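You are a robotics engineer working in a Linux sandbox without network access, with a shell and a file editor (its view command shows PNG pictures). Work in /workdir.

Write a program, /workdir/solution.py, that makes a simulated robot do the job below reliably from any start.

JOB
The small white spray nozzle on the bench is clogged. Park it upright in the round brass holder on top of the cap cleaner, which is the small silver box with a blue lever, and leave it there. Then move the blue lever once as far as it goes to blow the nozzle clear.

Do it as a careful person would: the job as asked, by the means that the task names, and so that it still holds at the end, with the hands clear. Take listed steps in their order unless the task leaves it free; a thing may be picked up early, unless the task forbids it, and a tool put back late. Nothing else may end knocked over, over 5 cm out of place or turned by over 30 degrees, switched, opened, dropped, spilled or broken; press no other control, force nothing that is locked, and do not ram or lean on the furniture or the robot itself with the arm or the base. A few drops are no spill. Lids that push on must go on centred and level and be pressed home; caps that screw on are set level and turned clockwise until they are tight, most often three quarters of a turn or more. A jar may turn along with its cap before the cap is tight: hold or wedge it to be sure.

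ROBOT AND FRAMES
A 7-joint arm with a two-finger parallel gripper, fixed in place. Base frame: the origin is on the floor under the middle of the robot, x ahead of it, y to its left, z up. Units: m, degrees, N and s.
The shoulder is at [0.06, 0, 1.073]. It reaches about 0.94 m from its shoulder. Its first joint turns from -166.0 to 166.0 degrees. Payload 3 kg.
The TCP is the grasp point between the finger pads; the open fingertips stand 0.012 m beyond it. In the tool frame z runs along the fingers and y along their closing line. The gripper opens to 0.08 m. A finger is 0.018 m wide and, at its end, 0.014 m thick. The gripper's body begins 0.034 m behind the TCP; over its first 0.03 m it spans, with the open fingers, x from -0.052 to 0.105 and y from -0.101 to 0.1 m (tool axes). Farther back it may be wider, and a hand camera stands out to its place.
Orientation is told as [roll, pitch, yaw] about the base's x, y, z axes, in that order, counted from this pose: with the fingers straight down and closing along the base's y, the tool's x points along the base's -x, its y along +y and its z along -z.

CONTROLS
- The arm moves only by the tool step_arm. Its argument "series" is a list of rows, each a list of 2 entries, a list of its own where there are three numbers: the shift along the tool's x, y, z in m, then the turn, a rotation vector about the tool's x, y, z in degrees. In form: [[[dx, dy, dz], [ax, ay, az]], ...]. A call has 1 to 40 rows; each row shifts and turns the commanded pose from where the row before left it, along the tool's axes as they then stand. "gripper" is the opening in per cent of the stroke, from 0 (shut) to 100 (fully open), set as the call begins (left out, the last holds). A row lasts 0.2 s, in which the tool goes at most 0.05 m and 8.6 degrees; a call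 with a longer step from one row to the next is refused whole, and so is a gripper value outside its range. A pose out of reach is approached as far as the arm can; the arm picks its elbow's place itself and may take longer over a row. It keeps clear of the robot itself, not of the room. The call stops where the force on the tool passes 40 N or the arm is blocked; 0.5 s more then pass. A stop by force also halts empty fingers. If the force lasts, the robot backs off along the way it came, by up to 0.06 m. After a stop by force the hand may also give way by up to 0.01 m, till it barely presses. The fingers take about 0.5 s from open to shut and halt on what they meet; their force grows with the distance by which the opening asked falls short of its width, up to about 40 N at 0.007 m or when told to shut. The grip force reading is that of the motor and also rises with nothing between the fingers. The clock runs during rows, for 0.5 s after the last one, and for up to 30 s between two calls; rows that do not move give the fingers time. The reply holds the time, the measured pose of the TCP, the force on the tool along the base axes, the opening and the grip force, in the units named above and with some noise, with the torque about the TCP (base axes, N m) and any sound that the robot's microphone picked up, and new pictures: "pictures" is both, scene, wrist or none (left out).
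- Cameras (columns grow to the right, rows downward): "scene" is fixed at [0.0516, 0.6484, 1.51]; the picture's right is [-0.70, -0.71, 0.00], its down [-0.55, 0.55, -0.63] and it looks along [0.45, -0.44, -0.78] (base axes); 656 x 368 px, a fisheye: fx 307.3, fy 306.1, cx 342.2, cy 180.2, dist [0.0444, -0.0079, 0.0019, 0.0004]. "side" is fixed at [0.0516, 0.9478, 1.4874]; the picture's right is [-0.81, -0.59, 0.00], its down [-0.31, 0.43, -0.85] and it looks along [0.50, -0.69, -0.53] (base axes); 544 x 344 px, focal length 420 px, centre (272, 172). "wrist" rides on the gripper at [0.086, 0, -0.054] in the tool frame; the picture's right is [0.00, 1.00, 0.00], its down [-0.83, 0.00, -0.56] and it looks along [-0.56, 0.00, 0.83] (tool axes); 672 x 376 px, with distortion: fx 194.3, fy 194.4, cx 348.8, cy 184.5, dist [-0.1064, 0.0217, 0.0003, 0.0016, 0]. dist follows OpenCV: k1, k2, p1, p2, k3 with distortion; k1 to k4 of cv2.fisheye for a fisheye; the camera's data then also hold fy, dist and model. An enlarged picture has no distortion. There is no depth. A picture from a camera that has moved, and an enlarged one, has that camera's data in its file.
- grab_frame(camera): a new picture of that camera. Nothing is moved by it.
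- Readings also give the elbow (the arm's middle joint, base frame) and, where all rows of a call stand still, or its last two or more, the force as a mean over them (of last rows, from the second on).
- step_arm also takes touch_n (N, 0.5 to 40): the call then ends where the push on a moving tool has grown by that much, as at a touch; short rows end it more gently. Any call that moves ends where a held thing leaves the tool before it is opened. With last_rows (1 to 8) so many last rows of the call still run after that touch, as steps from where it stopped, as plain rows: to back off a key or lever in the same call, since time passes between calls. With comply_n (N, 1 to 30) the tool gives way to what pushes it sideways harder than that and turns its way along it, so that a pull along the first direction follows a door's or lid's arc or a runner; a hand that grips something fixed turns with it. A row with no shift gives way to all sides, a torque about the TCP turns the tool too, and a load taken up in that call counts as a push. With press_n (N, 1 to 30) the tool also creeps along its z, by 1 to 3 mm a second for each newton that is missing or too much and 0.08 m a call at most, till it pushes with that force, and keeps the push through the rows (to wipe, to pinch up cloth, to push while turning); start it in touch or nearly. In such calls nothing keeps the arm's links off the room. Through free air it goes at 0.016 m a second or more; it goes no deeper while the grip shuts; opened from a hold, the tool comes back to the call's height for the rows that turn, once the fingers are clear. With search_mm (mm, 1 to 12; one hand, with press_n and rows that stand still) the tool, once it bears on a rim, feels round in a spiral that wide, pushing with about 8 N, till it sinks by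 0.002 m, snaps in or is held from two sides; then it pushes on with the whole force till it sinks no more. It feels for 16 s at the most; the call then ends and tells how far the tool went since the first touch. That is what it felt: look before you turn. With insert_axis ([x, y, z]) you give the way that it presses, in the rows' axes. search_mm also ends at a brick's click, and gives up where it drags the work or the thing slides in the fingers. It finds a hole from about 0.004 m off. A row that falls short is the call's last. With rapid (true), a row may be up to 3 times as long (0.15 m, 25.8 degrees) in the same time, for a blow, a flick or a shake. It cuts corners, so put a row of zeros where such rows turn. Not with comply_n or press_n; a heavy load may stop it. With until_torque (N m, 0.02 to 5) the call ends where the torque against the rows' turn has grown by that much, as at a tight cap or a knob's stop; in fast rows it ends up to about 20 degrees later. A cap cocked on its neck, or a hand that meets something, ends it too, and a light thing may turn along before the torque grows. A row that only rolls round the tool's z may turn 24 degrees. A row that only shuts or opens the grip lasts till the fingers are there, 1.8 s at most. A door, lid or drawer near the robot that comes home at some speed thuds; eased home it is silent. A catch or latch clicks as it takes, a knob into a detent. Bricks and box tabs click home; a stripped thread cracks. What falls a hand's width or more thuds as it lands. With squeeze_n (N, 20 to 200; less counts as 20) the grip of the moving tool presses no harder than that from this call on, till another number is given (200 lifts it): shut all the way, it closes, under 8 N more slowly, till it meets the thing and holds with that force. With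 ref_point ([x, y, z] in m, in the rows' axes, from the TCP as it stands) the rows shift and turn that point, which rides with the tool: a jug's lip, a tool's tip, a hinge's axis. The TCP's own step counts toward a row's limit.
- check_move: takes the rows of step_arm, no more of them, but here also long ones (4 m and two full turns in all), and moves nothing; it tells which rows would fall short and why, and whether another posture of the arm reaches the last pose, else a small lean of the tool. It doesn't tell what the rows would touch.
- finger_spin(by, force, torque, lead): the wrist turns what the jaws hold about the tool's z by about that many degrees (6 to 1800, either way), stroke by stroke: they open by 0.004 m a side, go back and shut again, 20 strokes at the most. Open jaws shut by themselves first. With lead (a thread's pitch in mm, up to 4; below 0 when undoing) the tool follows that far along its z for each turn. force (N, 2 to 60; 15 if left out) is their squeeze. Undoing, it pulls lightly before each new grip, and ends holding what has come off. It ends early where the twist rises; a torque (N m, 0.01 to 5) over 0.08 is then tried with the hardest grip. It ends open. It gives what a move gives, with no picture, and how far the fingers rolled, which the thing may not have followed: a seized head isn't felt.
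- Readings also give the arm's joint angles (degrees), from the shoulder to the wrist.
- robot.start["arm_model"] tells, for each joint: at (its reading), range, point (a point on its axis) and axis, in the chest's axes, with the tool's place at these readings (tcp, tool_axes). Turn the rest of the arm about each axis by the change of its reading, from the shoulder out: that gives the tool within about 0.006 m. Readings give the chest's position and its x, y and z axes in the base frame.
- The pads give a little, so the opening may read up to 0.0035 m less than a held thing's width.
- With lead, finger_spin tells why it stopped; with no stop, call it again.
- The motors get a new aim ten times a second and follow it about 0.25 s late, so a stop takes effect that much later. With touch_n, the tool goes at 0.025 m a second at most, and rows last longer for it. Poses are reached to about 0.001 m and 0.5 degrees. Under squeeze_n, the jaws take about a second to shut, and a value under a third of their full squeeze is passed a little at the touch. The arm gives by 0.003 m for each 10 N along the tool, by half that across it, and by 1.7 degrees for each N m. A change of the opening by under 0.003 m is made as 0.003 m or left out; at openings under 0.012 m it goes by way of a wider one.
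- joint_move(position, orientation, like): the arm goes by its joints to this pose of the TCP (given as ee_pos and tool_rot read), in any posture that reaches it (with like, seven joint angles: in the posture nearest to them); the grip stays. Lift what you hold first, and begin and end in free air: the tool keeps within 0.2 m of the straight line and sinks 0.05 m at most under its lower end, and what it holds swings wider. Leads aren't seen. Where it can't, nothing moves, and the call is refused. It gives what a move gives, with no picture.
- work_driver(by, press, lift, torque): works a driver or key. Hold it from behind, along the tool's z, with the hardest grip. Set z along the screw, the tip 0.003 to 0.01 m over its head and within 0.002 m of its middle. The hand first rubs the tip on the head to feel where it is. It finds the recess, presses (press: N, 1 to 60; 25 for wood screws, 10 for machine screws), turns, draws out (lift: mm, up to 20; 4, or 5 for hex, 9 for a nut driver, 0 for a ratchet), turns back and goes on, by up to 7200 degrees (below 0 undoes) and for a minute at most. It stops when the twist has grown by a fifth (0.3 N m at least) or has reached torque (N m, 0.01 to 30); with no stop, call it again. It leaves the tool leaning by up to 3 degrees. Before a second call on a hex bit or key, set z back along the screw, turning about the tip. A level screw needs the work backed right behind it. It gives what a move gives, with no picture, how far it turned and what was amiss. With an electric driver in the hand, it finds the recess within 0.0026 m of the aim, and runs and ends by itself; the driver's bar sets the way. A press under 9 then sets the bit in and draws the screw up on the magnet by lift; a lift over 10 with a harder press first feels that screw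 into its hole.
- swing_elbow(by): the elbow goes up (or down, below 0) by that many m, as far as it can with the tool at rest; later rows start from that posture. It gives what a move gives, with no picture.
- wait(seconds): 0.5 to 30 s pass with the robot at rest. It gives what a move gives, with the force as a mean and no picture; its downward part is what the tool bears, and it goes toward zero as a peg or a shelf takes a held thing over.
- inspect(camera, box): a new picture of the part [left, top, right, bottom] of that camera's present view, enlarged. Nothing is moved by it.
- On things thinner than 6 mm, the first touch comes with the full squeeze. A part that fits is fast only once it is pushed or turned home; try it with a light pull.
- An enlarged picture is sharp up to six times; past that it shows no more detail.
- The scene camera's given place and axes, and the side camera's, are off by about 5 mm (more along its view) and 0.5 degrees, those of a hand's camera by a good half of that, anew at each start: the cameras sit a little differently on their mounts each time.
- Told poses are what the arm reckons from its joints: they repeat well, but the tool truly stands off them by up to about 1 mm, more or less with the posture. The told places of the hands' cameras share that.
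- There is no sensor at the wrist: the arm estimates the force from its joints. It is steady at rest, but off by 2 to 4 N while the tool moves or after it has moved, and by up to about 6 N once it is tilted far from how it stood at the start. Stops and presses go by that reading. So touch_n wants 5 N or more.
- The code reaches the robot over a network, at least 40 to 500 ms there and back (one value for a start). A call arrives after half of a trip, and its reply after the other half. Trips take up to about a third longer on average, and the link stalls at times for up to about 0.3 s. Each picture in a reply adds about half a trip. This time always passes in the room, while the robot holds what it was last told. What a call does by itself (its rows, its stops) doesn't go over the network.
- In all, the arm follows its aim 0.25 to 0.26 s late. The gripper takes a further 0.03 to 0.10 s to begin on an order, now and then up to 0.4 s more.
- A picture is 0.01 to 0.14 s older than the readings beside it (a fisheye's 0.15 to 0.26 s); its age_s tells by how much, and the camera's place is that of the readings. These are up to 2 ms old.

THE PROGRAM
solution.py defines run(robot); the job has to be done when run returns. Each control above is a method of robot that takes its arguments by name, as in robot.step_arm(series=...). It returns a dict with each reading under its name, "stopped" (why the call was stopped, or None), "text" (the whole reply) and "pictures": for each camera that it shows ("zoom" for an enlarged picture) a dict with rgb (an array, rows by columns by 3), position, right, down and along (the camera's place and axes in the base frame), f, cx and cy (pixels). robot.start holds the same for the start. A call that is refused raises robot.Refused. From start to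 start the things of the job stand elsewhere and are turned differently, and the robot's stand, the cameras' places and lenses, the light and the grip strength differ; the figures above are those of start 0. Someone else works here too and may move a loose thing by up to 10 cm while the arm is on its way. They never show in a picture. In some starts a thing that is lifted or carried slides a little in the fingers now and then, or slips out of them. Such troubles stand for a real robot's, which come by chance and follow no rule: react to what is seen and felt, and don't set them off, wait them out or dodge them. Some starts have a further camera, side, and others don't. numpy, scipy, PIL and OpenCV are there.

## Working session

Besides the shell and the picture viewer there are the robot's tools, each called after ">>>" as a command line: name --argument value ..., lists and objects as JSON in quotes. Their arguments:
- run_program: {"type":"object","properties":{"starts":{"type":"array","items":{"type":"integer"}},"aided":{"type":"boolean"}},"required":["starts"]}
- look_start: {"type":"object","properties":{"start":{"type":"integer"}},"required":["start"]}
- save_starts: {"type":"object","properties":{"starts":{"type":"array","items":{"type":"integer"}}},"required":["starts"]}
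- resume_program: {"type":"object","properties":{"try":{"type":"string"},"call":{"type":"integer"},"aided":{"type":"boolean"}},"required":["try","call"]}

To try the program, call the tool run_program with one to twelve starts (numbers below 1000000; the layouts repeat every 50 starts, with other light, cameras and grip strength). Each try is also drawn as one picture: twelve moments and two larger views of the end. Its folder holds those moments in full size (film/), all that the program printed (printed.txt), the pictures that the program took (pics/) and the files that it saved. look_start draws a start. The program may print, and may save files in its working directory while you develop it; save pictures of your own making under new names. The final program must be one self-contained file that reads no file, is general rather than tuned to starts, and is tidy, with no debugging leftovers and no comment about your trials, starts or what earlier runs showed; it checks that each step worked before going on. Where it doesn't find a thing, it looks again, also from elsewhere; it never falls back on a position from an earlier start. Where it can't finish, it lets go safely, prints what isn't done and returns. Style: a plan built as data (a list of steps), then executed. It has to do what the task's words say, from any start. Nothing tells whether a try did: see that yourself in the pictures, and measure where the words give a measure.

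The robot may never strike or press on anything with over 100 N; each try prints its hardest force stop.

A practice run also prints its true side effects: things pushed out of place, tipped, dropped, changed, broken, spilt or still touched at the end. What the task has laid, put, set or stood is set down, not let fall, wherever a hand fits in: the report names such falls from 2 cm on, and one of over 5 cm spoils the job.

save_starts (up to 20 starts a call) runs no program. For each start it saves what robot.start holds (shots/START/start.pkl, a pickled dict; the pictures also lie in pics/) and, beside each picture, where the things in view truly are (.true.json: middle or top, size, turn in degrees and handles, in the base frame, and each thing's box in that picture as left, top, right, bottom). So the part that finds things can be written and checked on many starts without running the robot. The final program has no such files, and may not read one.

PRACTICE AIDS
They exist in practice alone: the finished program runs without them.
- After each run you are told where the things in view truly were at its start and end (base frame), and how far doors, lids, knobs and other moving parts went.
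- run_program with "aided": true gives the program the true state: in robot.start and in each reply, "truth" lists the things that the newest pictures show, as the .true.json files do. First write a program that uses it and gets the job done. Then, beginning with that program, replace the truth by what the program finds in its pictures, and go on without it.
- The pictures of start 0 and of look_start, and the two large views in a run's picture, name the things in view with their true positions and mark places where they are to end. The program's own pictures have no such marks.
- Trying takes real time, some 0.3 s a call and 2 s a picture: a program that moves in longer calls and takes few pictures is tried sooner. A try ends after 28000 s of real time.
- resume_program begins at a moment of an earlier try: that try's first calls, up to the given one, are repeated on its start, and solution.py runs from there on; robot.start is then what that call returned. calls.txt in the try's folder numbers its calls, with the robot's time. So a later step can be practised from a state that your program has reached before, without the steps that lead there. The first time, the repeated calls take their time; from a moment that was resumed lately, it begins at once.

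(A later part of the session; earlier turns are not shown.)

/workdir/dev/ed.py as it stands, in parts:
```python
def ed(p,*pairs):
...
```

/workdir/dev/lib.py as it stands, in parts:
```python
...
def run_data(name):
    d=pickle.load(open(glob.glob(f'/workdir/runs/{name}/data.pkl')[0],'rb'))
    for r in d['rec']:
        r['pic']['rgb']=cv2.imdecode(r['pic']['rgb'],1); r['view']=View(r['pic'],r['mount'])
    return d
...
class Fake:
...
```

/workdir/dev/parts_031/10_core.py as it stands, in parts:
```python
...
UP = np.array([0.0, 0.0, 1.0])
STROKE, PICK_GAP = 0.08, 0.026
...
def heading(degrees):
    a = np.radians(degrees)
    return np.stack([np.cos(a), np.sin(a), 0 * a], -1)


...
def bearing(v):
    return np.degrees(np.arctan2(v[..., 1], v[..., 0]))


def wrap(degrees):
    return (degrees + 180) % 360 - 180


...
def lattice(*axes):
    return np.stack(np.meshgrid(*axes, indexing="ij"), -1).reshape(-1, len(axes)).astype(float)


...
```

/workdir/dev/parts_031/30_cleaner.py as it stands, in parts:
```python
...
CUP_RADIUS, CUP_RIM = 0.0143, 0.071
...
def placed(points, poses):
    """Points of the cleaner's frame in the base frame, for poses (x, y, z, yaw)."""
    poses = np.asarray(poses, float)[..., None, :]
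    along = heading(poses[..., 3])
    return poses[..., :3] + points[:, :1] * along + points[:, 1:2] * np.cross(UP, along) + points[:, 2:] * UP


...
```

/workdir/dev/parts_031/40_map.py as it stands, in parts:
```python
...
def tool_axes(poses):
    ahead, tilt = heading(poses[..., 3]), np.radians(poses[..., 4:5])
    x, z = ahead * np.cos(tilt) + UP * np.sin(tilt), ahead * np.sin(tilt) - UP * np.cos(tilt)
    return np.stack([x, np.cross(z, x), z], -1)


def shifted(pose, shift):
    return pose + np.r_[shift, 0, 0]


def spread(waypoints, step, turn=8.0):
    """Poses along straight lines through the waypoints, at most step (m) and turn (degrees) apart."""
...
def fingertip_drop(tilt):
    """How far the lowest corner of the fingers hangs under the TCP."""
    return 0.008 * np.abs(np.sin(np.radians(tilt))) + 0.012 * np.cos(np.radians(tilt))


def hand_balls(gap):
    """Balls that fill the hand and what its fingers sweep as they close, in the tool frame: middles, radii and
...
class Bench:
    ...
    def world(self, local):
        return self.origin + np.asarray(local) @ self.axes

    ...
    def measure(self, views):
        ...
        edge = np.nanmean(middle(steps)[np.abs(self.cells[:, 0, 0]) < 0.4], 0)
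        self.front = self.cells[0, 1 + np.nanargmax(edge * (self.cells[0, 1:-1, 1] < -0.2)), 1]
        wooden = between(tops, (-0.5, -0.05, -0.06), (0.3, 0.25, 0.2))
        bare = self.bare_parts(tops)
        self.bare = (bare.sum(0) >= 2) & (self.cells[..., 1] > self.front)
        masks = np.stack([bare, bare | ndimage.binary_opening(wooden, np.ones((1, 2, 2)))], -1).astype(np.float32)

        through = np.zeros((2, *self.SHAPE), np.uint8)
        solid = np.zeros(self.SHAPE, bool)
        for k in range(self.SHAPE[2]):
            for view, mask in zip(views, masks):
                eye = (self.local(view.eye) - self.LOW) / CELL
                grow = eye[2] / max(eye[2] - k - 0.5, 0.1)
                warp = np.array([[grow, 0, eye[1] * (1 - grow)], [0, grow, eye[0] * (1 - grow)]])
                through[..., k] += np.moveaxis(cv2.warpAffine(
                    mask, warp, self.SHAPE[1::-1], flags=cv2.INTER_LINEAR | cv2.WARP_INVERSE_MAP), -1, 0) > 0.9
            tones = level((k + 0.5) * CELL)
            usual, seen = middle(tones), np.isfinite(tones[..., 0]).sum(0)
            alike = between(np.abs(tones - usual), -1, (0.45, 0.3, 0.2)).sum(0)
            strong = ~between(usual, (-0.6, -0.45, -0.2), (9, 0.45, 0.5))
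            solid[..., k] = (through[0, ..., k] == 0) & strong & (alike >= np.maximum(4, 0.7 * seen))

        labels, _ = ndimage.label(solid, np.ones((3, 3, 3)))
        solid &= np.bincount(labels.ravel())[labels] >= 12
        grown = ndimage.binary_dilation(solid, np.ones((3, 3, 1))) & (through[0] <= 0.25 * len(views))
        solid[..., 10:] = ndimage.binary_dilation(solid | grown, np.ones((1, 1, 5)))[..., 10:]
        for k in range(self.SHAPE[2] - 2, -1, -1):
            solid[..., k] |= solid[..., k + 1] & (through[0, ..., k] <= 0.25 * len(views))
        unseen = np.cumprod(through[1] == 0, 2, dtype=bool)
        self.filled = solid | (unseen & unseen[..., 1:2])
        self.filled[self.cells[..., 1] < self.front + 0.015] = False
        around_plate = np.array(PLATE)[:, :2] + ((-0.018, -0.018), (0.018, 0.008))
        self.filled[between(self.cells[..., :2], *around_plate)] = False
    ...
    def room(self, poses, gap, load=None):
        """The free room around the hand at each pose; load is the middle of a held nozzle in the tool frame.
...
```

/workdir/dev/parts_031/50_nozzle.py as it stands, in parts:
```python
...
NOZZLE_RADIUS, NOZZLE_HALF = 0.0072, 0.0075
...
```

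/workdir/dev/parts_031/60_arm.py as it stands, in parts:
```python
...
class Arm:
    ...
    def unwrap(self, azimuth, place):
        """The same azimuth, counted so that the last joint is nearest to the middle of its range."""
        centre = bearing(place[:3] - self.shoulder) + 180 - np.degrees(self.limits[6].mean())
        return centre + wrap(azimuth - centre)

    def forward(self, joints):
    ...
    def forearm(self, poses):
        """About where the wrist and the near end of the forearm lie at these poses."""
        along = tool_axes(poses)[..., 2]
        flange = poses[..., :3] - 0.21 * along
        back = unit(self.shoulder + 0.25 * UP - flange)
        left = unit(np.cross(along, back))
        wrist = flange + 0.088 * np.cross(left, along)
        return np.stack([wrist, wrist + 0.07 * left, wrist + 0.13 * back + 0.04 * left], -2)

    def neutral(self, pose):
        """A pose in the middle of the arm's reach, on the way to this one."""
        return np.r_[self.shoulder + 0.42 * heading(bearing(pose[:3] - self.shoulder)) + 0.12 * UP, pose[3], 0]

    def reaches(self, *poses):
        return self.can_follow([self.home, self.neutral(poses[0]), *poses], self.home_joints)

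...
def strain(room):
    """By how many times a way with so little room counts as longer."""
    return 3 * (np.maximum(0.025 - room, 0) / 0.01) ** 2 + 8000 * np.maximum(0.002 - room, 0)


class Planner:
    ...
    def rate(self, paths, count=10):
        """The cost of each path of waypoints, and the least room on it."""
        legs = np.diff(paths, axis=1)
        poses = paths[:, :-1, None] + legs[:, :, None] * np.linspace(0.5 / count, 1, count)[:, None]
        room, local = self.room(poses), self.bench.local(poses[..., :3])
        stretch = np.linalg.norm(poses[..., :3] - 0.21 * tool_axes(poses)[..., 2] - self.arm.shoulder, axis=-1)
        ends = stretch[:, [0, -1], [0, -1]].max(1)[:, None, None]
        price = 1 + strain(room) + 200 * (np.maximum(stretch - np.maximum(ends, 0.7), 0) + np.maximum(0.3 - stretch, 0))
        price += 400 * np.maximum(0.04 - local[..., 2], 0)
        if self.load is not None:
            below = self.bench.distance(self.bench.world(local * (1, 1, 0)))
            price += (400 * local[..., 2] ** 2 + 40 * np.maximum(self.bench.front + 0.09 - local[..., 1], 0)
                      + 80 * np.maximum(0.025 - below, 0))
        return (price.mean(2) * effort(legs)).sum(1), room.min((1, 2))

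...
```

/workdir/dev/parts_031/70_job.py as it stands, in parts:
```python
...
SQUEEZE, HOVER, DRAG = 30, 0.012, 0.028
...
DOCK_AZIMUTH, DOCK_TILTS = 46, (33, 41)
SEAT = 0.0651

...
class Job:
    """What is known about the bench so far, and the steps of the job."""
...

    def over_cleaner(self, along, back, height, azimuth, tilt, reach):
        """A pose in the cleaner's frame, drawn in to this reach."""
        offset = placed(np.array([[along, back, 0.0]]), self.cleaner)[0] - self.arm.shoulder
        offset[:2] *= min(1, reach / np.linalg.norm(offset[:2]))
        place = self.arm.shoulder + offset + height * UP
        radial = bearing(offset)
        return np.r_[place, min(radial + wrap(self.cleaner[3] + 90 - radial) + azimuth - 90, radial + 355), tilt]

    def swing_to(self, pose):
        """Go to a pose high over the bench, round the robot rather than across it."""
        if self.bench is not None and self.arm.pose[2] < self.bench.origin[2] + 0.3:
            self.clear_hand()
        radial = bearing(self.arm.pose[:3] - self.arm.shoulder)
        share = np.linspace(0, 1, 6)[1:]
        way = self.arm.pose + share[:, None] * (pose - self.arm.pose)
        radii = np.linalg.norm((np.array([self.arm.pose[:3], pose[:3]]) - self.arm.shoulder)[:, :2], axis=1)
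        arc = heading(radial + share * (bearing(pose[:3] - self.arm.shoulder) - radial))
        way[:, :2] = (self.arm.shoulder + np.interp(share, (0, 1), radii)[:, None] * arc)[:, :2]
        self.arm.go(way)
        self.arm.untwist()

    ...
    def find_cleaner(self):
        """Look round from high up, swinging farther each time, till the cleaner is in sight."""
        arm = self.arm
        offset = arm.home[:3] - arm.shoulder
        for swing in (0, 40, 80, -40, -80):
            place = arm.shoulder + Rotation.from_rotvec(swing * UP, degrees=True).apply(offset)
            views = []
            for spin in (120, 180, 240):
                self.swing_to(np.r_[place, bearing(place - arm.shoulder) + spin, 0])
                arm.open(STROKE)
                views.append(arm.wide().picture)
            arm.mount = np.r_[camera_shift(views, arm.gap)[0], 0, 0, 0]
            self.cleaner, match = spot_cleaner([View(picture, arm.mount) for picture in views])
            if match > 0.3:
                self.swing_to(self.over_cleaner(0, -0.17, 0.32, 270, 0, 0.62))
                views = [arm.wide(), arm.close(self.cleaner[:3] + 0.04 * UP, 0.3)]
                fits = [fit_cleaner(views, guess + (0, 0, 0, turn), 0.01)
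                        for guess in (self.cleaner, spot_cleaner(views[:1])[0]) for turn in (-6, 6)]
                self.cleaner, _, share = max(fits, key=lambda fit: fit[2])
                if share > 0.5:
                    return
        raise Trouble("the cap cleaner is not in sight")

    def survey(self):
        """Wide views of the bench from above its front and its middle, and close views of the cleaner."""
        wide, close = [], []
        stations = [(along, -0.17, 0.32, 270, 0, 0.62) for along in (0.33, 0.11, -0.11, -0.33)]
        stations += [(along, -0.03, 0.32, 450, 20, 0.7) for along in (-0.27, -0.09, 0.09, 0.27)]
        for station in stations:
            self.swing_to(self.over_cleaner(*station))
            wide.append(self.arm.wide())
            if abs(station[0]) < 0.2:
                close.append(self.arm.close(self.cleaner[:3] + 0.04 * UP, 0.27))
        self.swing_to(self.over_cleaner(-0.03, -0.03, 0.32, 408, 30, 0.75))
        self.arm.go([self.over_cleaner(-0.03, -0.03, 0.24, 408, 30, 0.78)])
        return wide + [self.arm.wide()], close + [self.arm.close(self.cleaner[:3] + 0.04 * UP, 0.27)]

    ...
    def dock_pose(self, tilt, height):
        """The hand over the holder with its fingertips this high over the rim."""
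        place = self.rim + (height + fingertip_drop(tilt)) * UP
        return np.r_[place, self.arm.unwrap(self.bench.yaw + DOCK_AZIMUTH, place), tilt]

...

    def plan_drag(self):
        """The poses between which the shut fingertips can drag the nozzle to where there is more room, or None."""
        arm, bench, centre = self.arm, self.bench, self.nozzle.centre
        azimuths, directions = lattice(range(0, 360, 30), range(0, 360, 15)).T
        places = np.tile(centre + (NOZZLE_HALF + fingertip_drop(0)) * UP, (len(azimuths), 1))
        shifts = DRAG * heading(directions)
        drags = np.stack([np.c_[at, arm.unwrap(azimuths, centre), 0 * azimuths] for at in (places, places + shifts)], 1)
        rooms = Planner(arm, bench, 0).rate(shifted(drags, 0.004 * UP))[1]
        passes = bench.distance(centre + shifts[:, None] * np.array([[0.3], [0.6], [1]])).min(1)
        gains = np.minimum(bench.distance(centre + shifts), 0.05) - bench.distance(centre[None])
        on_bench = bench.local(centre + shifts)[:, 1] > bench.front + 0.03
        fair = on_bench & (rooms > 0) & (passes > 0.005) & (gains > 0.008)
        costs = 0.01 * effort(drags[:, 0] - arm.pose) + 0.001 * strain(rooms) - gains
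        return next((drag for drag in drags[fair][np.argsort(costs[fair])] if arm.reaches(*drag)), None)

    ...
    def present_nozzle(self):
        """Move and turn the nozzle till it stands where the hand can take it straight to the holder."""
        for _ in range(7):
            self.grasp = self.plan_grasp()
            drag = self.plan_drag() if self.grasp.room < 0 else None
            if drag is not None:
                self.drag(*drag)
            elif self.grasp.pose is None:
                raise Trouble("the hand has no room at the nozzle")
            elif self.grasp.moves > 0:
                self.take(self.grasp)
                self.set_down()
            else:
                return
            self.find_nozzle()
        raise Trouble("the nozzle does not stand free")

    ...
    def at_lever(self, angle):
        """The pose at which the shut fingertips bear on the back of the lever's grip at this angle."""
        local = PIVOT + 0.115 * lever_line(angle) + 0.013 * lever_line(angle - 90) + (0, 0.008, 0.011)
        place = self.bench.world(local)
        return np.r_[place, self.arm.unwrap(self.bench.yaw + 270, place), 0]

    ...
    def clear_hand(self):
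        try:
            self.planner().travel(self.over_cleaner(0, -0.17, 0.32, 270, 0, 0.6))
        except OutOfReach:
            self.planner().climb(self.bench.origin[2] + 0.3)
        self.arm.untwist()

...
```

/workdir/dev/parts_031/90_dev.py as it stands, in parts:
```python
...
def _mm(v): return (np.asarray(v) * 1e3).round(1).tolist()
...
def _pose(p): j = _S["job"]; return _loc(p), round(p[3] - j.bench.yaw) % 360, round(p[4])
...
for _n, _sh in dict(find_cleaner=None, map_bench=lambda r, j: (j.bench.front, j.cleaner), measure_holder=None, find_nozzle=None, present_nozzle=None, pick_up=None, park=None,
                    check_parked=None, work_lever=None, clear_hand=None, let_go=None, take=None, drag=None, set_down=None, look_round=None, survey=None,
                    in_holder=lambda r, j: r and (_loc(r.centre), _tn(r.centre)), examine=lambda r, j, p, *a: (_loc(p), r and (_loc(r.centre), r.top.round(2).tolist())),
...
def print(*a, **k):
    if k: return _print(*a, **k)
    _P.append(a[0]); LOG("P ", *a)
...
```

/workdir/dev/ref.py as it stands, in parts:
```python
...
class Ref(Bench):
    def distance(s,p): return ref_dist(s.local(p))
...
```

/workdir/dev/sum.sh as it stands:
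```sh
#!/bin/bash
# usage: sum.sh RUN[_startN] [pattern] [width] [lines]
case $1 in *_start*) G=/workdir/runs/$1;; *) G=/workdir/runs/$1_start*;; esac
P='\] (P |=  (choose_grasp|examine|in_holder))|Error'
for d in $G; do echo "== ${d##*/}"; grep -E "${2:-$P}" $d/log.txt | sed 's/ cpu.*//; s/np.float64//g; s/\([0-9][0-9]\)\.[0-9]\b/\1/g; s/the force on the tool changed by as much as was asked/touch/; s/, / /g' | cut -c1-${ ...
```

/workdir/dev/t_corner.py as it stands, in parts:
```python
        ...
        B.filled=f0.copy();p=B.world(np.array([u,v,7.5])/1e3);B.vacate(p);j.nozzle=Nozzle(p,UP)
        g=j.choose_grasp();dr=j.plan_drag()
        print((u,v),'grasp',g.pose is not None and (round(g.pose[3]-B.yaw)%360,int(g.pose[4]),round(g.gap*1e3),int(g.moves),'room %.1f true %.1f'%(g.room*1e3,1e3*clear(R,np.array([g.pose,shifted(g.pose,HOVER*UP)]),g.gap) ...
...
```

```bash
cd /workdir/dev; cp -r parts parts_032; python3 - <<'E'
from ed import ed
ed('40_map.py',
'''        solid = np.zeros(self.SHAPE, bool)
''','''        solid, red = np.zeros((2, *self.SHAPE), bool)
''',
'''(alike >= np.maximum(4, 0.7 * seen))
''','''(alike >= np.maximum(4, 0.7 * seen))
            red[..., k] = usual[..., 2] > 0.5
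''',
'''        grown = ndimage''','''        solid[..., 3:] |= ndimage.binary_dilation(solid & red, np.ones((3, 3, 3)))[..., 3:]
        grown = ndimage''')
ed('70_job.py',
('''    def plan_drag(self):''','''        shifts = DRAG'''),
'''    def plan_drag(self, least):
        """The poses between which the shut fingertips, with at least this much room, can drag the nozzle to a more
        open place, or None."""
        arm, bench, centre = self.arm, self.bench, self.nozzle.centre
        azimuths, directions, sides = lattice(range(0, 360, 10), range(0, 360, 20), (-0.007, 0, 0.007)).T
        places = centre + (NOZZLE_HALF + fingertip_drop(0)) * UP + sides[:, None] * heading(azimuths + 90)
''',
'(rooms > 0) &','(rooms > least) &',
'''0.001 * strain(rooms) - gains''','''0.001 * strain(rooms) + 0.3 * np.abs(sides) - gains''',
'self.plan_drag() if self.grasp.room < 0 else None','self.plan_drag(max(self.grasp.room, -0.004)) if self.grasp.room < 0.003 else None')
E
sed -i 's/dr=j.plan_drag()/dr=j.plan_drag(max(min(g.room,.003),-.004))/' t_corner.py; time python3 t_corner.py
```

```text
032_start48
(-291.0, -63.0) grasp (230, -10, 80, 1, 'room 3.0 true 2.7') drag (95, array([-25., -12.]), 'room 0.6 true 6.5')
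(-300, -58) grasp (225, -10, 80, 1, 'room 5.5 true 2.8') drag (95, array([-20., -20.]), 'room 3.5 true 5.6')
(-270, -80) grasp (105, -10, 80, 1, 'room 2.3 true 3.0') drag False
(-250, -62) grasp (120, 0, 80, 1, 'room -6.5 true -2.9') drag False
(-230, -62) grasp (65, 0, 80, 1, 'room -1.2 true -2.9') drag False
(-260, -110) grasp (115, -28, 26, 1, 'room -2.5 true -1.3') drag False
(-320, -70) grasp (95, 0, 26, 1, 'room 11.5 true 11.1') drag (85, array([-28.,  -3.]), 'room 8.3 true 17.4')
(-325, -20) grasp (225, -20, 26, 1, 'room 5.4 true 0.9') drag (245, array([-12., -25.]), 'room 1.8 true 11.5')
(-260, -150) grasp False drag False
030_start329
(-292.0, -73.0) grasp (240, 0, 80, 1, 'room 8.5 true 6.1') drag (105, array([-28.,  -3.]), 'room 5.1 true 3.3')
(-300, -58) grasp (220, -10, 80, 1, 'room 3.7 true 2.3') drag (95, array([-20., -20.]), 'room 2.6 true 5.6')
(-270, -80) grasp (105, -10, 80, 1, 'room 2.3 true 3.1') drag False
(-250, -62) grasp (120, 10, 26, 1, 'room -8.0 true -3.6') drag False
(-230, -62) grasp (60, 10, 54, 1, 'room -3.0 true -1.2') drag (55, array([  7., -27.]), 'room -4.3 true 2.0')
(-260, -110) grasp (115, -20, 26, 1, 'room 0.2 true 1.6') drag False
(-320, -70) grasp (245, 10, 54, 1, 'room 15.4 true 14.7') drag (95, array([-28.,  -3.]), 'room 9.7 true 13.5')
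(-325, -20) grasp (350, 18, 80, 1, 'room 9.9 true 4.6') drag (245, array([-12., -25.]), 'room 1.1 true 11.5')
(-260, -150) grasp False drag False
real	0m48.906s
user	0m46.848s
sys	0m1.764s
```

```bash
cd /workdir/dev; cat > t_47.py <<'E'
from ref import *
d=run_data('032_start47');j=Job(Fake(47));j.cleaner=np.array([.085,.7476,.88,315]);j.bench=R=Ref(j.cleaner);R.snags=[];j.rim=R.world(CUP_RIM*UP)
a=j.arm
print(np.degrees(a.limits).round().tolist(), a.shoulder, a.home)
def ik(pose,joints):
    for p,axes in zip(*(lambda P:(P,tool_axes(P)))(spread([a.home,a.neutral(pose),pose],.03))):
        for _ in range(10):
            tcp,now,piv,ax=a.forward(joints);miss=np.r_[p[:3]-tcp,Rotation.from_matrix(axes@now.T).as_rotvec()]
            J=np.vstack([np.cross(ax,tcp-piv).T,ax.T]);joints=joints+J.T@np.linalg.solve(J@J.T+1e-3*np.eye(6),miss)
    return np.degrees(joints).round().astype(int),round(np.linalg.norm(miss[:3])*1e3)
print('tilt  ',list(range(0,66,6)))
for az in range(0,360,10):
    row=''
    for t in range(0,66,6):
        place=j.rim+fingertip_drop(t)*UP;P=np.r_[place,a.unwrap(R.yaw+az,place),t]
        r=min(R.room(shifted(P,.003*UP),PICK_GAP),9)
        mm,rr,w=hand_balls(PICK_GAP);k=w==1;r=(R.distance(P[:3]+mm[k]@tool_axes(P).T)-rr[k]).min()
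        row+='%4d%s'%(r*1e3,'*' if a.reaches(P) else ' ') if r>0 else '    .'
    if row.strip(' .'): print('%4d'%az,row)
for t in(33,41): print(ik(j.dock_pose(t,0),a.home_joints))
for ang in(20,45,65,70): print(ang,a.reaches(j.at_lever(ang)),ik(j.at_lever(ang),a.home_joints))
E
python3 t_47.py
```

```text
[[-164.0, 164.0], [-99.0, 99.0], [-164.0, 164.0], [6.0, 174.0], [-164.0, 164.0], [-33.0, 179.0], [-209.0, 119.0]] [ 0.06   -0.0002  1.0731] [  0.321    0.2302   1.2626 180.       0.    ]
tilt   [0, 6, 12, 18, 24, 30, 36, 42, 48, 54, 60]
  20     .    .    .    .    .    .    .    .    .    .   2 
  30     .    .    .    .    .    .    .   2*   6*   9   12 
  40     .    .    .    .   0*   5*   9*  13*  17*  16*  10*
  50     .    .    .    .   6*  12*  18*  23*  23*  16*  10*
  60     .    .    .    .    .   3*   9*  14*  19*  18*  12*
  70     .    .    .    .    .    .   0*   5*  10*  15*  17*
  80     .    .    .    .    .    .    .    .   1*   6*  11*
  90     .    .    .    .    .    .    .    .    .    .   3*
 300    1*    .    .    .    .    .    .    .    .    .    .
(array([ 94,  45,   2,  69, -37,  73, -72]), 0)
(array([ 95,  47,   3,  68, -44,  76, -68]), 0)
20 True (array([ 63,  38,  30,  72, -19,  75,  48]), 0)
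45 True (array([ 60,  32,  33,  86, -18,  67,  51]), 0)
65 True (array([ 59,  30,  34,  94, -19,  62,  54]), 0)
70 True (array([ 59,  30,  34,  96, -19,  60,  54]), 0)
```

>>> look_start --start 47

```text
time_s: 0.0
ee_pos: [0.321, 0.2302, 1.2626]
tool_rot: [0.0, 0.0, 0.0]
wrist_force: [0.0, 0.0, 0.0]
torque: [0.0, 0.0, 0.0]
finger_gap: 0.08
grip_force: 0.1
joint angles: [33.6, -36.7, 5.2, 124.8, 3.1, 91.8, 37.9]
elbow: [-0.046, -0.062, 1.3758]
chest position: [0.0, -0.0002, 1.0731]
chest axes: [[1.0, 0.0002, 0.0], [-0.0002, 1.0, 0.0], [0.0, 0.0, 1.0]]
pictures: runs/034_start47/pics/000_scene.png, runs/034_start47/pics/000_wrist.png, runs/034_start47/pics/000_side.png
```

```bash
cd /workdir/dev; python3 - <<'E'
from ed import ed
ed('70_job.py',
('''    def over_cleaner(''','''    def swing_to('''),
'''    def over_cleaner(self, along, back, height, azimuth, tilt):
        """A pose in the cleaner's frame, drawn in where the wrist would be too far out."""
        place = placed(np.array([[along, back, height]]), self.cleaner)[0]
        radial = bearing(place - self.arm.shoulder)
        pose = np.r_[place, min(radial + wrap(self.cleaner[3] + 90 - radial) + azimuth - 90, radial + 355), tilt]
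        wrist = (flanges(pose) - self.arm.shoulder) * (1, 1, 0)
        return shifted(pose, -wrist * max(1 - EASY_REACH / np.linalg.norm(wrist), 0))

''',
'(0, -0.17, 0.32, 270, 0, 0.62))','(0, -0.17, 0.32, 270, 0))',
'(along, -0.17, 0.32, 270, 0, 0.62)','(along, -0.17, 0.32, 270, 0)',
'450, 20, 0.7)','450, 20)','408, 30, 0.75)','408, 30)','408, 30, 0.78)','408, 30)',
'(0, -0.17, 0.32, 270, 0, 0.6))','(0, -0.17, 0.32, 270, 0))',
'SEAT = 0.0651','SEAT, EASY_REACH = 0.0651, 0.63',
'self.plan_drag(max(self.grasp.room, -0.004)) if self.grasp.room < 0.003 else None','self.plan_drag(max(self.grasp.room - 0.003, -0.004)) if self.grasp.room < 0.006 else None')
ed('40_map.py','''def shifted(pose, shift):''','''def flanges(poses):
    """Where the hand is joined to the wrist."""
    return poses[..., :3] - 0.21 * tool_axes(poses)[..., 2]


def shifted(pose, shift):''')
ed('60_arm.py','''        along = tool_axes(poses)[..., 2]
        flange = poses[..., :3] - 0.21 * along
''','''        along, flange = tool_axes(poses)[..., 2], flanges(poses)
''','np.linalg.norm(poses[..., :3] - 0.21 * tool_axes(poses)[..., 2] - self.arm.shoulder, axis=-1)','np.linalg.norm(flanges(poses) - self.arm.shoulder, axis=-1)')
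ed('90_dev.py',"take=None, drag=None,","take=None, drag=None, plan_drag=lambda r, j, *a: r is not None and (_pose(r[0]), _pose(r[1]), _mm(j.bench.room(r, 0))),")
E
./build.sh
```

```text
1715 /workdir/solution.py
```

>>> run_program --starts '[47,97,98,148,79]' --aided true

```text
start 47: the program ran to its end; ended at 283 s after 127 calls; force stops 0; side effects: none; picture: runs/035_start47/film.png
truly, at the start (base frame, m): clogged nozzle middle [0.118, 0.665, 0.887], turned 13.0 degrees; cap cleaner spigot top [0.085, 0.75, 0.944], turned -135.0 degrees; cap cleaner air lever middle [0.129, 0.715, 0.977], turned to -0.0 degrees (shut 0.0, open 35.0); compressor switch middle [0.464, 0.493, 1.059], turned to -0.0 degrees (shut 0.0, open 50.0); red spray paint nozzle middle [0.509, -0.014, 1.068], slid to -0.0 (shut 0.0, open 0.003); compressor drain valve middle [0.448, 0.448, 0.949], turned to 0.0 degrees (shut 0.0, open 90.0); red spray paint middle [0.509, -0.014, 0.968], turned 135.0 degrees
truly, at the end (base frame, m): clogged nozzle middle [0.084, 0.749, 0.951], turned -35.0 degrees; cap cleaner spigot top [0.085, 0.75, 0.944], turned -135.0 degrees; cap cleaner air lever middle [0.129, 0.715, 0.977], turned to -0.0 degrees (shut 0.0, open 35.0); ink bottle cap middle [-0.184, 0.792, 1.021], turned -45.0 degrees; clogged caps dish middle [0.081, 0.555, 0.888], turned -45.0 degrees; ink bottle middle [-0.184, 0.792, 0.947], turned -45.0 degrees; ink bottle cap middle [-0.241, 0.848, 1.021], turned -45.0 degrees; ink mixer cup middle [-0.057, 0.948, 0.975], slid to -0.0 (shut 0.0, open 0.005); ink bottle middle [-0.241, 0.848, 0.947], turned -45.0 degrees; ink mixer switch middle [-0.141, 0.906, 0.906], turned to -0.0 degrees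 (shut 0.0, open 50.0)
truly, parts that move: cap cleaner air lever turns from 0 (shut) to 35 (open) degrees: -0 at the start, -0 to 35 on the way, -0 at the end; compressor switch turns from 0 (shut) to 50 (open) degrees: -0 at the start, -0 to -0 on the way, -0 at the end; red spray paint nozzle slides from 0 (shut) to 3 (open) mm: -0 at the start, -0 to -0 on the way, -0 at the end; compressor drain valve turns from 0 (shut) to 90 (open) degrees: 0 at the start, 0 to 0 on the way, 0 at the end; ink mixer cup slides from 0 (shut) to 5 (open) mm: -0 at the start, -0 to -0 on the way, -0 at the end; ink mixer switch turns from 0 (shut) to 50 (open) degrees: -0 at the start, -0 to -0 on the way, -0 at the end; right aerosol bench drawer slides from 0 (shut) to 360 (open) mm: 0 at the start, 0 to 0 on the way, 0 at the end
282.5 0 s been moved once to its stop.

start 97: the program ran to its end; ended at 10 s after 7 calls; force stops 0; side effects: none; picture: runs/035_start97/film.png
truly, at the start (base frame, m): clogged nozzle middle [0.118, 0.665, 0.887], turned 13.0 degrees; cap cleaner spigot top [0.085, 0.75, 0.944], turned -135.0 degrees; cap cleaner air lever middle [0.129, 0.715, 0.977], turned to -0.0 degrees (shut 0.0, open 35.0); clogged caps dish middle [0.081, 0.555, 0.888], turned -45.0 degrees
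truly, at the end (base frame, m): clogged nozzle middle [0.118, 0.665, 0.887], turned 13.0 degrees; cap cleaner spigot top [0.085, 0.75, 0.944], turned -135.0 degrees; cap cleaner air lever middle [0.129, 0.715, 0.977], turned to -0.0 degrees (shut 0.0, open 35.0); clogged caps dish middle [0.081, 0.555, 0.888], turned -45.0 degrees
truly, parts that move: cap cleaner air lever turns from 0 (shut) to 35 (open) degrees: -0 at the start, -0 to -0 on the way, -0 at the end
10.1 3 e holder; take the hand clear.

start 98: the program ran to its end; ended at 303 s after 157 calls; force stops 0; side effects: none; picture: runs/035_start98/film.png
truly, at the start (base frame, m): clogged nozzle middle [0.153, 0.665, 0.887], turned -161.0 degrees; cap cleaner spigot top [0.403, 0.502, 0.944], turned -135.0 degrees; cap cleaner air lever middle [0.448, 0.467, 0.977], turned to -0.0 degrees (shut 0.0, open 35.0); compressor switch middle [0.782, 0.245, 1.059], turned to -0.0 degrees (shut 0.0, open 50.0); clogged caps dish middle [0.369, 0.338, 0.888], turned -45.0 degrees; compressor drain valve middle [0.766, 0.2, 0.949], turned to 0.0 degrees (shut 0.0, open 90.0)
truly, at the end (base frame, m): clogged nozzle middle [0.403, 0.502, 0.951], turned -170.0 degrees; cap cleaner spigot top [0.403, 0.502, 0.944], turned -135.0 degrees; cap cleaner air lever middle [0.448, 0.467, 0.977], turned to -0.0 degrees (shut 0.0, open 35.0); ink bottle cap middle [0.134, 0.544, 1.021], turned -45.0 degrees; clogged caps dish middle [0.369, 0.338, 0.888], turned -45.0 degrees; ink bottle middle [0.134, 0.544, 0.947], turned -45.0 degrees; ink bottle cap middle [0.078, 0.601, 1.021], turned -45.0 degrees; ink mixer cup middle [0.262, 0.7, 0.975], slid to -0.0 (shut 0.0, open 0.005);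 ink bottle middle [0.078, 0.601, 0.947], turned -45.0 degrees; ink mixer switch middle [0.178, 0.659, 0.906], turned to -0.0 degrees (shut 0.0, open 50.0)
truly, parts that move: cap cleaner air lever turns from 0 (shut) to 35 (open) degrees: -0 at the start, -0 to 35 on the way, -0 at the end; compressor switch turns from 0 (shut) to 50 (open) degrees: -0 at the start, -0 to -0 on the way, -0 at the end; compressor drain valve turns from 0 (shut) to 90 (open) degrees: 0 at the start, 0 to 0 on the way, 0 at the end; ink mixer cup slides from 0 (shut) to 5 (open) mm: -0 at the start, -0 to -0 on the way, -0 at the end; ink mixer switch turns from 0 (shut) to 50 (open) degrees: -0 at the start, -0 to -0 on the way, -0 at the end; black tint pump slides from 0 (shut) to 13 (open) mm: -0 at the start, -0 to -0 on the way, -0 at the end; blue tint pump slides from 0 (shut) to 13 (open) mm: -0 at the start, -0 to -0 on the way, -0 at the end; middle aerosol bench drawer slides from 0 (shut) to 360 (open) mm: 0 at the start, 0 to 0 on the way, 0 at the end
303.0 0 s been moved once to its stop.

start 148: the program ran to its end; ended at 320 s after 159 calls; force stops 0; side effects: none; picture: runs/035_start148/film.png
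truly, at the start (base frame, m): clogged nozzle middle [0.153, 0.665, 0.887], turned -161.0 degrees; cap cleaner spigot top [0.403, 0.502, 0.944], turned -135.0 degrees; cap cleaner air lever middle [0.447, 0.467, 0.977], turned to -0.0 degrees (shut 0.0, open 35.0); ink bottle cap middle [0.134, 0.544, 1.021], turned -45.0 degrees; ink bottle cap middle [0.078, 0.601, 1.021], turned -45.0 degrees; ink bottle middle [0.134, 0.544, 0.947], turned -45.0 degrees; ink bottle middle [0.078, 0.601, 0.947], turned -45.0 degrees; stirring stick middle [-0.067, 0.739, 0.988], turned -45.0 degrees; stirring stick middle [-0.032, 0.774, 0.988], turned -45.0 degrees; black tint pump middle [0.162, 0.905, 1.224], slid to -0.0 (shut 0.0, open 0.013); ink mixer cup middle [0.261, 0.7, 0.975], slid to -0.0 (shut 0.0, open 0.005); ink mixer switch middle [0.178, 0.659, 0.906], turned to -0.0 degrees (shut 0.0, open 50.0)
truly, at the end (base frame, m): clogged nozzle middle [0.402, 0.502, 0.951], turned -148.0 degrees; cap cleaner spigot top [0.403, 0.502, 0.944], turned -135.0 degrees; cap cleaner air lever middle [0.447, 0.467, 0.977], turned to -0.0 degrees (shut 0.0, open 35.0); ink bottle cap middle [0.134, 0.544, 1.021], turned -45.0 degrees; clogged caps dish middle [0.369, 0.338, 0.888], turned -45.0 degrees; ink bottle middle [0.134, 0.544, 0.947], turned -45.0 degrees; ink bottle cap middle [0.078, 0.601, 1.021], turned -45.0 degrees; ink mixer cup middle [0.261, 0.7, 0.975], slid to -0.0 (shut 0.0, open 0.005); ink bottle middle [0.078, 0.601, 0.947], turned -45.0 degrees; ink mixer switch middle [0.178, 0.659, 0.906], turned to -0.0 degrees (shut 0.0, open 50.0)
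truly, parts that move: cap cleaner air lever turns from 0 (shut) to 35 (open) degrees: -0 at the start, -0 to 35 on the way, -0 at the end; black tint pump slides from 0 (shut) to 13 (open) mm: -0 at the start, -0 to -0 on the way, -0 at the end; ink mixer cup slides from 0 (shut) to 5 (open) mm: -0 at the start, -0 to -0 on the way, -0 at the end; ink mixer switch turns from 0 (shut) to 50 (open) degrees: -0 at the start, -0 to -0 on the way, -0 at the end; compressor switch turns from 0 (shut) to 50 (open) degrees: -0 at the start, -0 to -0 on the way, -0 at the end; compressor drain valve turns from 0 (shut) to 90 (open) degrees: 0 at the start, 0 to 0 on the way, 0 at the end; blue tint pump slides from 0 (shut) to 13 (open) mm: -0 at the start, -0 to -0 on the way, -0 at the end; yellow tint pump slides from 0 (shut) to 13 (open) mm: -0 at the start, -0 to -0 on the way, -0 at the end
320.3 0 s been moved once to its stop.

start 79: the program ran to its end; ended at 375 s after 183 calls; force stops 0; side effects: none; picture: runs/035_start79/film.png
truly, at the start (base frame, m): clogged nozzle middle [0.11, 0.692, 0.887], turned -76.0 degrees; cap cleaner spigot top [0.368, 0.537, 0.944], turned -135.0 degrees; cap cleaner air lever middle [0.412, 0.503, 0.977], turned to -0.0 degrees (shut 0.0, open 35.0); ink bottle cap middle [0.099, 0.58, 1.021], turned -45.0 degrees; ink bottle cap middle [0.042, 0.636, 1.021], turned -45.0 degrees; ink bottle middle [0.099, 0.58, 0.947], turned -45.0 degrees; ink mixer cup middle [0.226, 0.735, 0.975], slid to -0.0 (shut 0.0, open 0.005); clogged caps dish middle [0.38, 0.327, 0.888], turned -45.0 degrees
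truly, at the end (base frame, m): clogged nozzle middle [0.367, 0.538, 0.951], turned -73.0 degrees; cap cleaner spigot top [0.368, 0.537, 0.944], turned -135.0 degrees; cap cleaner air lever middle [0.412, 0.503, 0.977], turned to -0.0 degrees (shut 0.0, open 35.0); ink bottle cap middle [0.099, 0.58, 1.021], turned -45.0 degrees; ink bottle middle [0.099, 0.58, 0.947], turned -45.0 degrees; ink bottle cap middle [0.042, 0.636, 1.021], turned -45.0 degrees; clogged caps dish middle [0.38, 0.327, 0.888], turned -45.0 degrees; ink mixer cup middle [0.226, 0.735, 0.975], slid to -0.0 (shut 0.0, open 0.005); ink bottle middle [0.042, 0.636, 0.947], turned -45.0 degrees; ink mixer switch middle [0.142, 0.694, 0.906], turned to -0.0 degrees (shut 0.0, open 50.0)
truly, parts that move: cap cleaner air lever turns from 0 (shut) to 35 (open) degrees: -0 at the start, -0 to 35 on the way, -0 at the end; ink mixer cup slides from 0 (shut) to 5 (open) mm: -0 at the start, -0 to -0 on the way, -0 at the end; ink mixer switch turns from 0 (shut) to 50 (open) degrees: -0 at the start, -0 to -0 on the way, -0 at the end; compressor switch turns from 0 (shut) to 50 (open) degrees: -0 at the start, -0 to -0 on the way, -0 at the end; compressor drain valve turns from 0 (shut) to 90 (open) degrees: 0 at the start, 0 to 0 on the way, 0 at the end; black tint pump slides from 0 (shut) to 13 (open) mm: -0 at the start, -0 to -0 on the way, -0 at the end; right aerosol bench drawer slides from 0 (shut) to 360 (open) mm: 0 at the start, 0 to 0 on the way, 0 at the end; middle aerosol bench drawer slides from 0 (shut) to 360 (open) mm: 0 at the start, 0 to 0 on the way, 0 at the end
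374.5 1 s been moved once to its stop.
```

```bash
cd /workdir; dev/sum.sh 035 '\] (P |=  (choose_grasp|examine|in_holder|plan_drag))|Error|stopped'; cut -c1-330 runs/035_start97/log.txt | head -30
```

```text
== 035_start148
[  80] =  examine ([-294 -62 11] ([-290 -63 7.3] [0.0 0.0 1.0]))
[  80] =  choose_grasp (([-304 -57 17] 235 0) 1 'gap' 54 'room' 1.0 2.26)
[ 116] =  choose_grasp (([-314 -50 17] 235 0) 1 'gap' 80 'room' 1.0 2.35)
[ 116] =  plan_drag (([-297 -64 26] 105 0) ([-322 -76 26] 105 0) [0.9 6.6])
[ 144]    call 73 15 {'touch_n': 6} [0.1477 0.6677 0.907] [0.1 0.1 -120] F [0.4 1.5 2.4] gap 0.0 [-65 -39 141 96 28 54 -174] stopped in row 15: touch;
[ 180] =  examine ([-308 -71 7.3] ([-316 -74 7.2] [0.0 0.0 1.0]))
[ 180] =  choose_grasp (([-342 -65 18] 250 10) 1 'gap' 80 'room' 17 0.83)
[ 214]    call 105 17 {'touch_n': 6} [0.2619 0.4324 0.9017] [0.0 9.8 20] F [0.5 0.5 0.1] gap 0.0133 [-43 -25 106 133 40 54 14] stopped in row 13: touc
[ 237] =  examine ([-49 -150 8.6] ([-51 -148 7.8] [0.0 0.0 1.0]))
[ 237] =  choose_grasp (([-51 -148 20] 35 35) 0 'gap' 26 'room' 24 0.02)
[ 262]    call 133 13 {'touch_n': 6} [0.4031 0.502 0.9653] [0.2 35 -179] F [-0.2 2.4 2.8] gap 0.0137 [-63 -23 120 125 -24 26 -97] stopped in row 12: t
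[ 268] =  in_holder ([-0.0 -0.7 72] 'err[0.6 0.3 2.2]t0')
[ 289]    call 146 23 {'touch_n': 12} [0.4073 0.4279 0.9946] [-0.1 -0.2 44] F [1.3 3.4 5.1] gap 0.0 [-54 -25 100 122 30 56 -15] stopped in row 14: tou
[ 310] =  in_holder ([-0.4 -0.9 72] 'err[0.2 0.5 2.2]t0')
[ 320] P  The nozzle stands in the holder and the lever has been moved once to its stop.
== 035_start47
[  81] =  examine ([81 -37 11] ([82 -35 6.5] [-0.0 -0.0 1.0]))
[  81] =  choose_grasp (([82 -35 19] 355 -28) 1 'gap' 26 'room' 10 0.98)
[ 122] =  choose_grasp (([82 -35 19] 355 -28) 1 'gap' 26 'room' 10 0.98)
[ 171]    call 78 15 {'touch_n': 6} [-0.0294 0.6487 0.9007] [-0.2 -28 80] F [-0.4 0.2 -1.1] gap 0.0135 [76 26 18 117 -58 16 65] stopped in row 15: tou
[ 184] =  examine ([-12 -148 6.5] ([-11 -148 7.2] [-0.0 0.0 1.0]))
[ 184] =  choose_grasp (([-11 -148 20] 45 35) 0 'gap' 26 'room' 45 0.02)
[ 225] =  in_holder ([-1.7 0.0 72] 'err[-0.6 -0.3 2.9]t0')
[ 247]    call 113 23 {'touch_n': 12} [0.0888 0.6725 0.9962] [-0.1 -0.4 44] F [2.7 1.7 3.8] gap 0.0 [61 29 31 94 -17 61 53] stopped in row 15: touch; 
[ 275] =  in_holder ([-1.5 0.1 72] 'err[-0.4 -0.4 2.9]t0')
[ 282] P  The nozzle stands in the holder and the lever has been moved once to its stop.
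== 035_start79
[  79] =  examine ([-293 -75 11] ([-291 -74 8.5] [0.0 0.0 1.0]))
[  79] =  choose_grasp (([-313 -58 18] 235 0) 1 'gap' 80 'room' 7.0 1.31)
[ 109] =  choose_grasp (([-316 -63 18] 240 0) 1 'gap' 80 'room' 7.8 1.38)
[ 130] P  Could not stand the nozzle where it can be taken: the nozzle is no longer where it was.
[ 147] =  examine ([-291 -74 8.5] None)
[ 177] =  examine ([-252 -114 11] ([-250 -113 8.4] [-0.0 -0.0 1.0]))
[ 177] =  choose_grasp (([-250 -116 20] 265 10) 1 'gap' 26 'room' -2.9 4.28)
[ 210] =  choose_grasp (([-250 -116 20] 265 10) 1 'gap' 26 'room' -2.9 4.28)
[ 210] =  plan_drag False
[ 261]    call 126 15 {'touch_n': 6} [0.2261 0.4675 0.8999] [0.1 9.9 39] F [-1.9 0.5 1.5] gap 0.0133 [41 11 27 131 -0.7 46 29] stopped in row 12: touc
[ 278] =  examine ([-49 -145 7.0] ([-49 -146 8.6] [-0.0 -0.0 1.0]))
[ 278] =  choose_grasp (([-49 -146 21] 50 35) 0 'gap' 26 'room' 25 0.02)
[ 309]    call 154 14 {'touch_n': 6} [0.3675 0.5389 0.9657] [-0.1 35 -179] F [0.4 -0.2 0.8] gap 0.0133 [30 19 37 117 -63 49 -70] stopped in row 13: to
[ 315] =  in_holder ([-1.1 0.7 72] 'err[-0.4 1.1 1.8]t0')
[ 340]    call 168 22 {'touch_n': 12} [0.3716 0.4632 0.9963] [-0.3 0.2 45] F [0.9 0.4 4.5] gap 0.0 [26 7.7 30 121 -5.3 52 14] stopped in row 13: touch
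[ 368] =  in_holder ([-1.5 0.8 72] 'err[-0.6 1.4 1.8]t0')
[ 374] P  The nozzle stands in the holder and the lever has been moved once to its stop.
== 035_start97
[   8.1] P  Could not find the cap cleaner: the pose is out of reach.
[   9.2] P  Could not find the cap cleaner: the pose is out of reach.
[  10] P  Could not find the cap cleaner: the pose is out of reach.
[  10] P  Not done: find the cap cleaner; map the bench; measure the holder; find the nozzle; stand the nozzle where it can be taken; pick up the nozz
== 035_start98
[  79] =  examine ([-295 -62 11] ([-291 -62 7.4] [0.0 0.0 1.0]))
[  79] =  choose_grasp (([-317 -54 17] 245 0) 1 'gap' 80 'room' 4.6 1.59)
[ 106] =  choose_grasp (([-304 -57 19] 235 -10) 1 'gap' 54 'room' 1.6 2.08)
[ 106] =  plan_drag (([-297 -58 26] 235 0) ([-322 -70 26] 235 0) [-1.0 1.6])
[ 130]    call 70 15 {'touch_n': 6} [0.1519 0.6717 0.9071] [0.0 0.0 10] F [-1.3 0.9 3.7] gap 0.0 [-60 -43 134 94 35 57 51] stopped in row 15: touch; t
[ 167] =  examine ([-309 -71 7.4] ([-316 -74 7.5] [0.0 0.0 1.0]))
[ 167] =  choose_grasp (([-342 -65 19] 250 10) 1 'gap' 80 'room' 17 0.82)
[ 199]    call 102 17 {'touch_n': 6} [0.2613 0.4315 0.8994] [0.1 10 19] F [0.9 1.0 2.1] gap 0.0135 [47 7.5 15 136 7.3 43 37] stopped in row 16: touch;
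[ 217] =  examine ([-49 -150 6.8] ([-49 -149 7.2] [0.0 0.0 1.0]))
[ 217] =  choose_grasp (([-49 -149 20] 55 35) 0 'gap' 26 'room' 25 0.02)
[ 243]    call 130 14 {'touch_n': 6} [0.403 0.5022 0.9649] [-0.1 34 -179] F [-1.7 0.6 0.0] gap 0.0138 [51 13 8.4 122 -55 38 -78] stopped in row 14: to
[ 249] =  in_holder ([-0.3 0.3 72] 'err[-0.4 -0.0 2.0]t0')
[ 270]    call 142 23 {'touch_n': 12} [0.4067 0.4266 0.9951] [0.2 -0.2 44] F [0.6 2.8 3.6] gap 0.0 [45 5.3 5.0 123 -0.3 50 6.7] stopped in row 14: tou
[ 298] =  in_holder ([-0.2 0.4 72] 'err[-0.3 0.0 2.0]t0')
[ 303] P  The nozzle stands in the holder and the lever has been moved once to its stop.
[   0.0] > find_cleaner
[   3.0]    call 1 12 {} [-0.0555, 0.3935, 1.2257] [-0.1, -0.1, 46.5] F [-0.5, -1.1, -0.4] gap 0.08 [83.3, -28.4, 17.8, 122.8, 8.3, 84.5, 51.9] 
[   3.0]    pic 0 grab_frame
[   6.4]    call 3 12 {} [-0.056, 0.3934, 1.2254] [-0.1, -0.1, 106.2] F [-0.1, -0.9, -1.3] gap 0.08 [90.2, -27.6, 12.7, 123.0, 5.8, 84.0, -5.4] 
[   6.4]    pic 1 grab_frame
[   8.1]    call 5 12 {} [-0.0559, 0.3933, 1.2258] [-0.1, -0.1, 119.4] F [-2.1, -0.3, -1.8] gap 0.08 [90.3, -27.6, 12.6, 122.9, 5.7, 84.0, -18.5]  out of reach, approached as far as the arm can: row 3 (row 3: the arm would meet the robot's body; short by 0.0 m and 5.0 degrees)
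[   8.1] !  find_cleaner the pose is out of reach
[   8.1] P  Could not find the cap cleaner: the pose is out of reach.
[   8.1] > let_go
[   8.1] > find_cleaner
[   9.2]    call 6 12 {} [-0.0558, 0.3932, 1.2259] [0.2, 0.1, 112.7] F [0.0, -1.8, -2.7] gap 0.08 [88.9, -27.6, 13.6, 122.8, 6.4, 84.4, -12.4]  out of reach, approached as far as the arm can: row 2 (row 2: the arm would meet the robot's body; short by 0.0 m and 7.0 degrees)
[   9.2] !  find_cleaner the pose is out of reach
[   9.2] P  Could not find the cap cleaner: the pose is out of reach.
[   9.2] > let_go
[   9.2] > find_cleaner
[  10.1]    call 7 12 {} [-0.0558, 0.3932, 1.2259] [0.2, 0.1, 112.2] F [0.3, -1.4, -2.7] gap 0.08 [88.8, -27.6, 13.7, 122.8, 6.5, 84.4, -11.9]  out of reach, approached as far as the arm can: row 1 (row 1: the arm would meet the robot's body; short by 0.0 m and 6.0 degrees)
[  10.1] !  find_cleaner the pose is out of reach
[  10.1] P  Could not find the cap cleaner: the pose is out of reach.
[  10.1] > let_go
[  10.1] P  Not done: find the cap cleaner; map the bench; measure the holder; find the nozzle; stand the nozzle where it can be taken; pick up the nozzle; park the nozzle in the holder; see that the nozzle stands in the holder; move the lever once to its stop; see that the nozzle has stayed in the holder; take the hand clear.
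```

View /workdir/runs/035_start97/film.png

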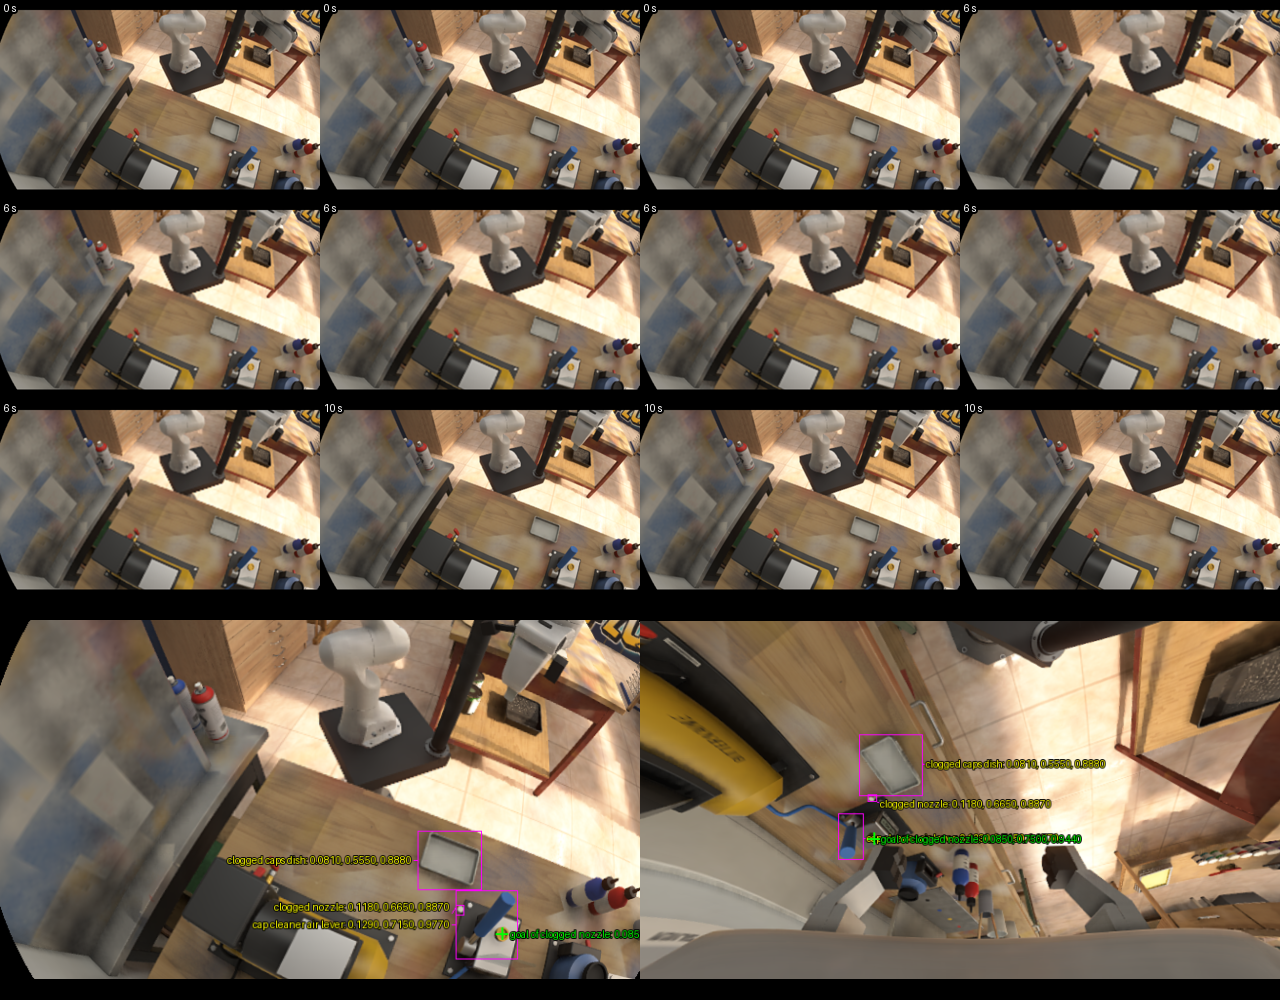

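>>> save_starts --starts '[97,147,197,247,297,347,397,447,497,547]'

```text
shots/97: start.pkl, pics/000_scene.true.json, pics/000_wrist.true.json, pics/000_side.true.json
shots/147: start.pkl, pics/000_scene.true.json, pics/000_wrist.true.json, pics/000_side.true.json
shots/197: start.pkl, pics/000_scene.true.json, pics/000_wrist.true.json, pics/000_side.true.json
shots/247: start.pkl, pics/000_scene.true.json, pics/000_wrist.true.json, pics/000_side.true.json
shots/297: start.pkl, pics/000_scene.true.json, pics/000_wrist.true.json, pics/000_side.true.json
shots/347: start.pkl, pics/000_scene.true.json, pics/000_wrist.true.json, pics/000_side.true.json
shots/397: start.pkl, pics/000_scene.true.json, pics/000_wrist.true.json, pics/000_side.true.json
shots/447: start.pkl, pics/000_scene.true.json, pics/000_wrist.true.json, pics/000_side.true.json
shots/497: start.pkl, pics/000_scene.true.json, pics/000_wrist.true.json, pics/000_side.true.json
shots/547: start.pkl, pics/000_scene.true.json, pics/000_wrist.true.json, pics/000_side.true.json
```

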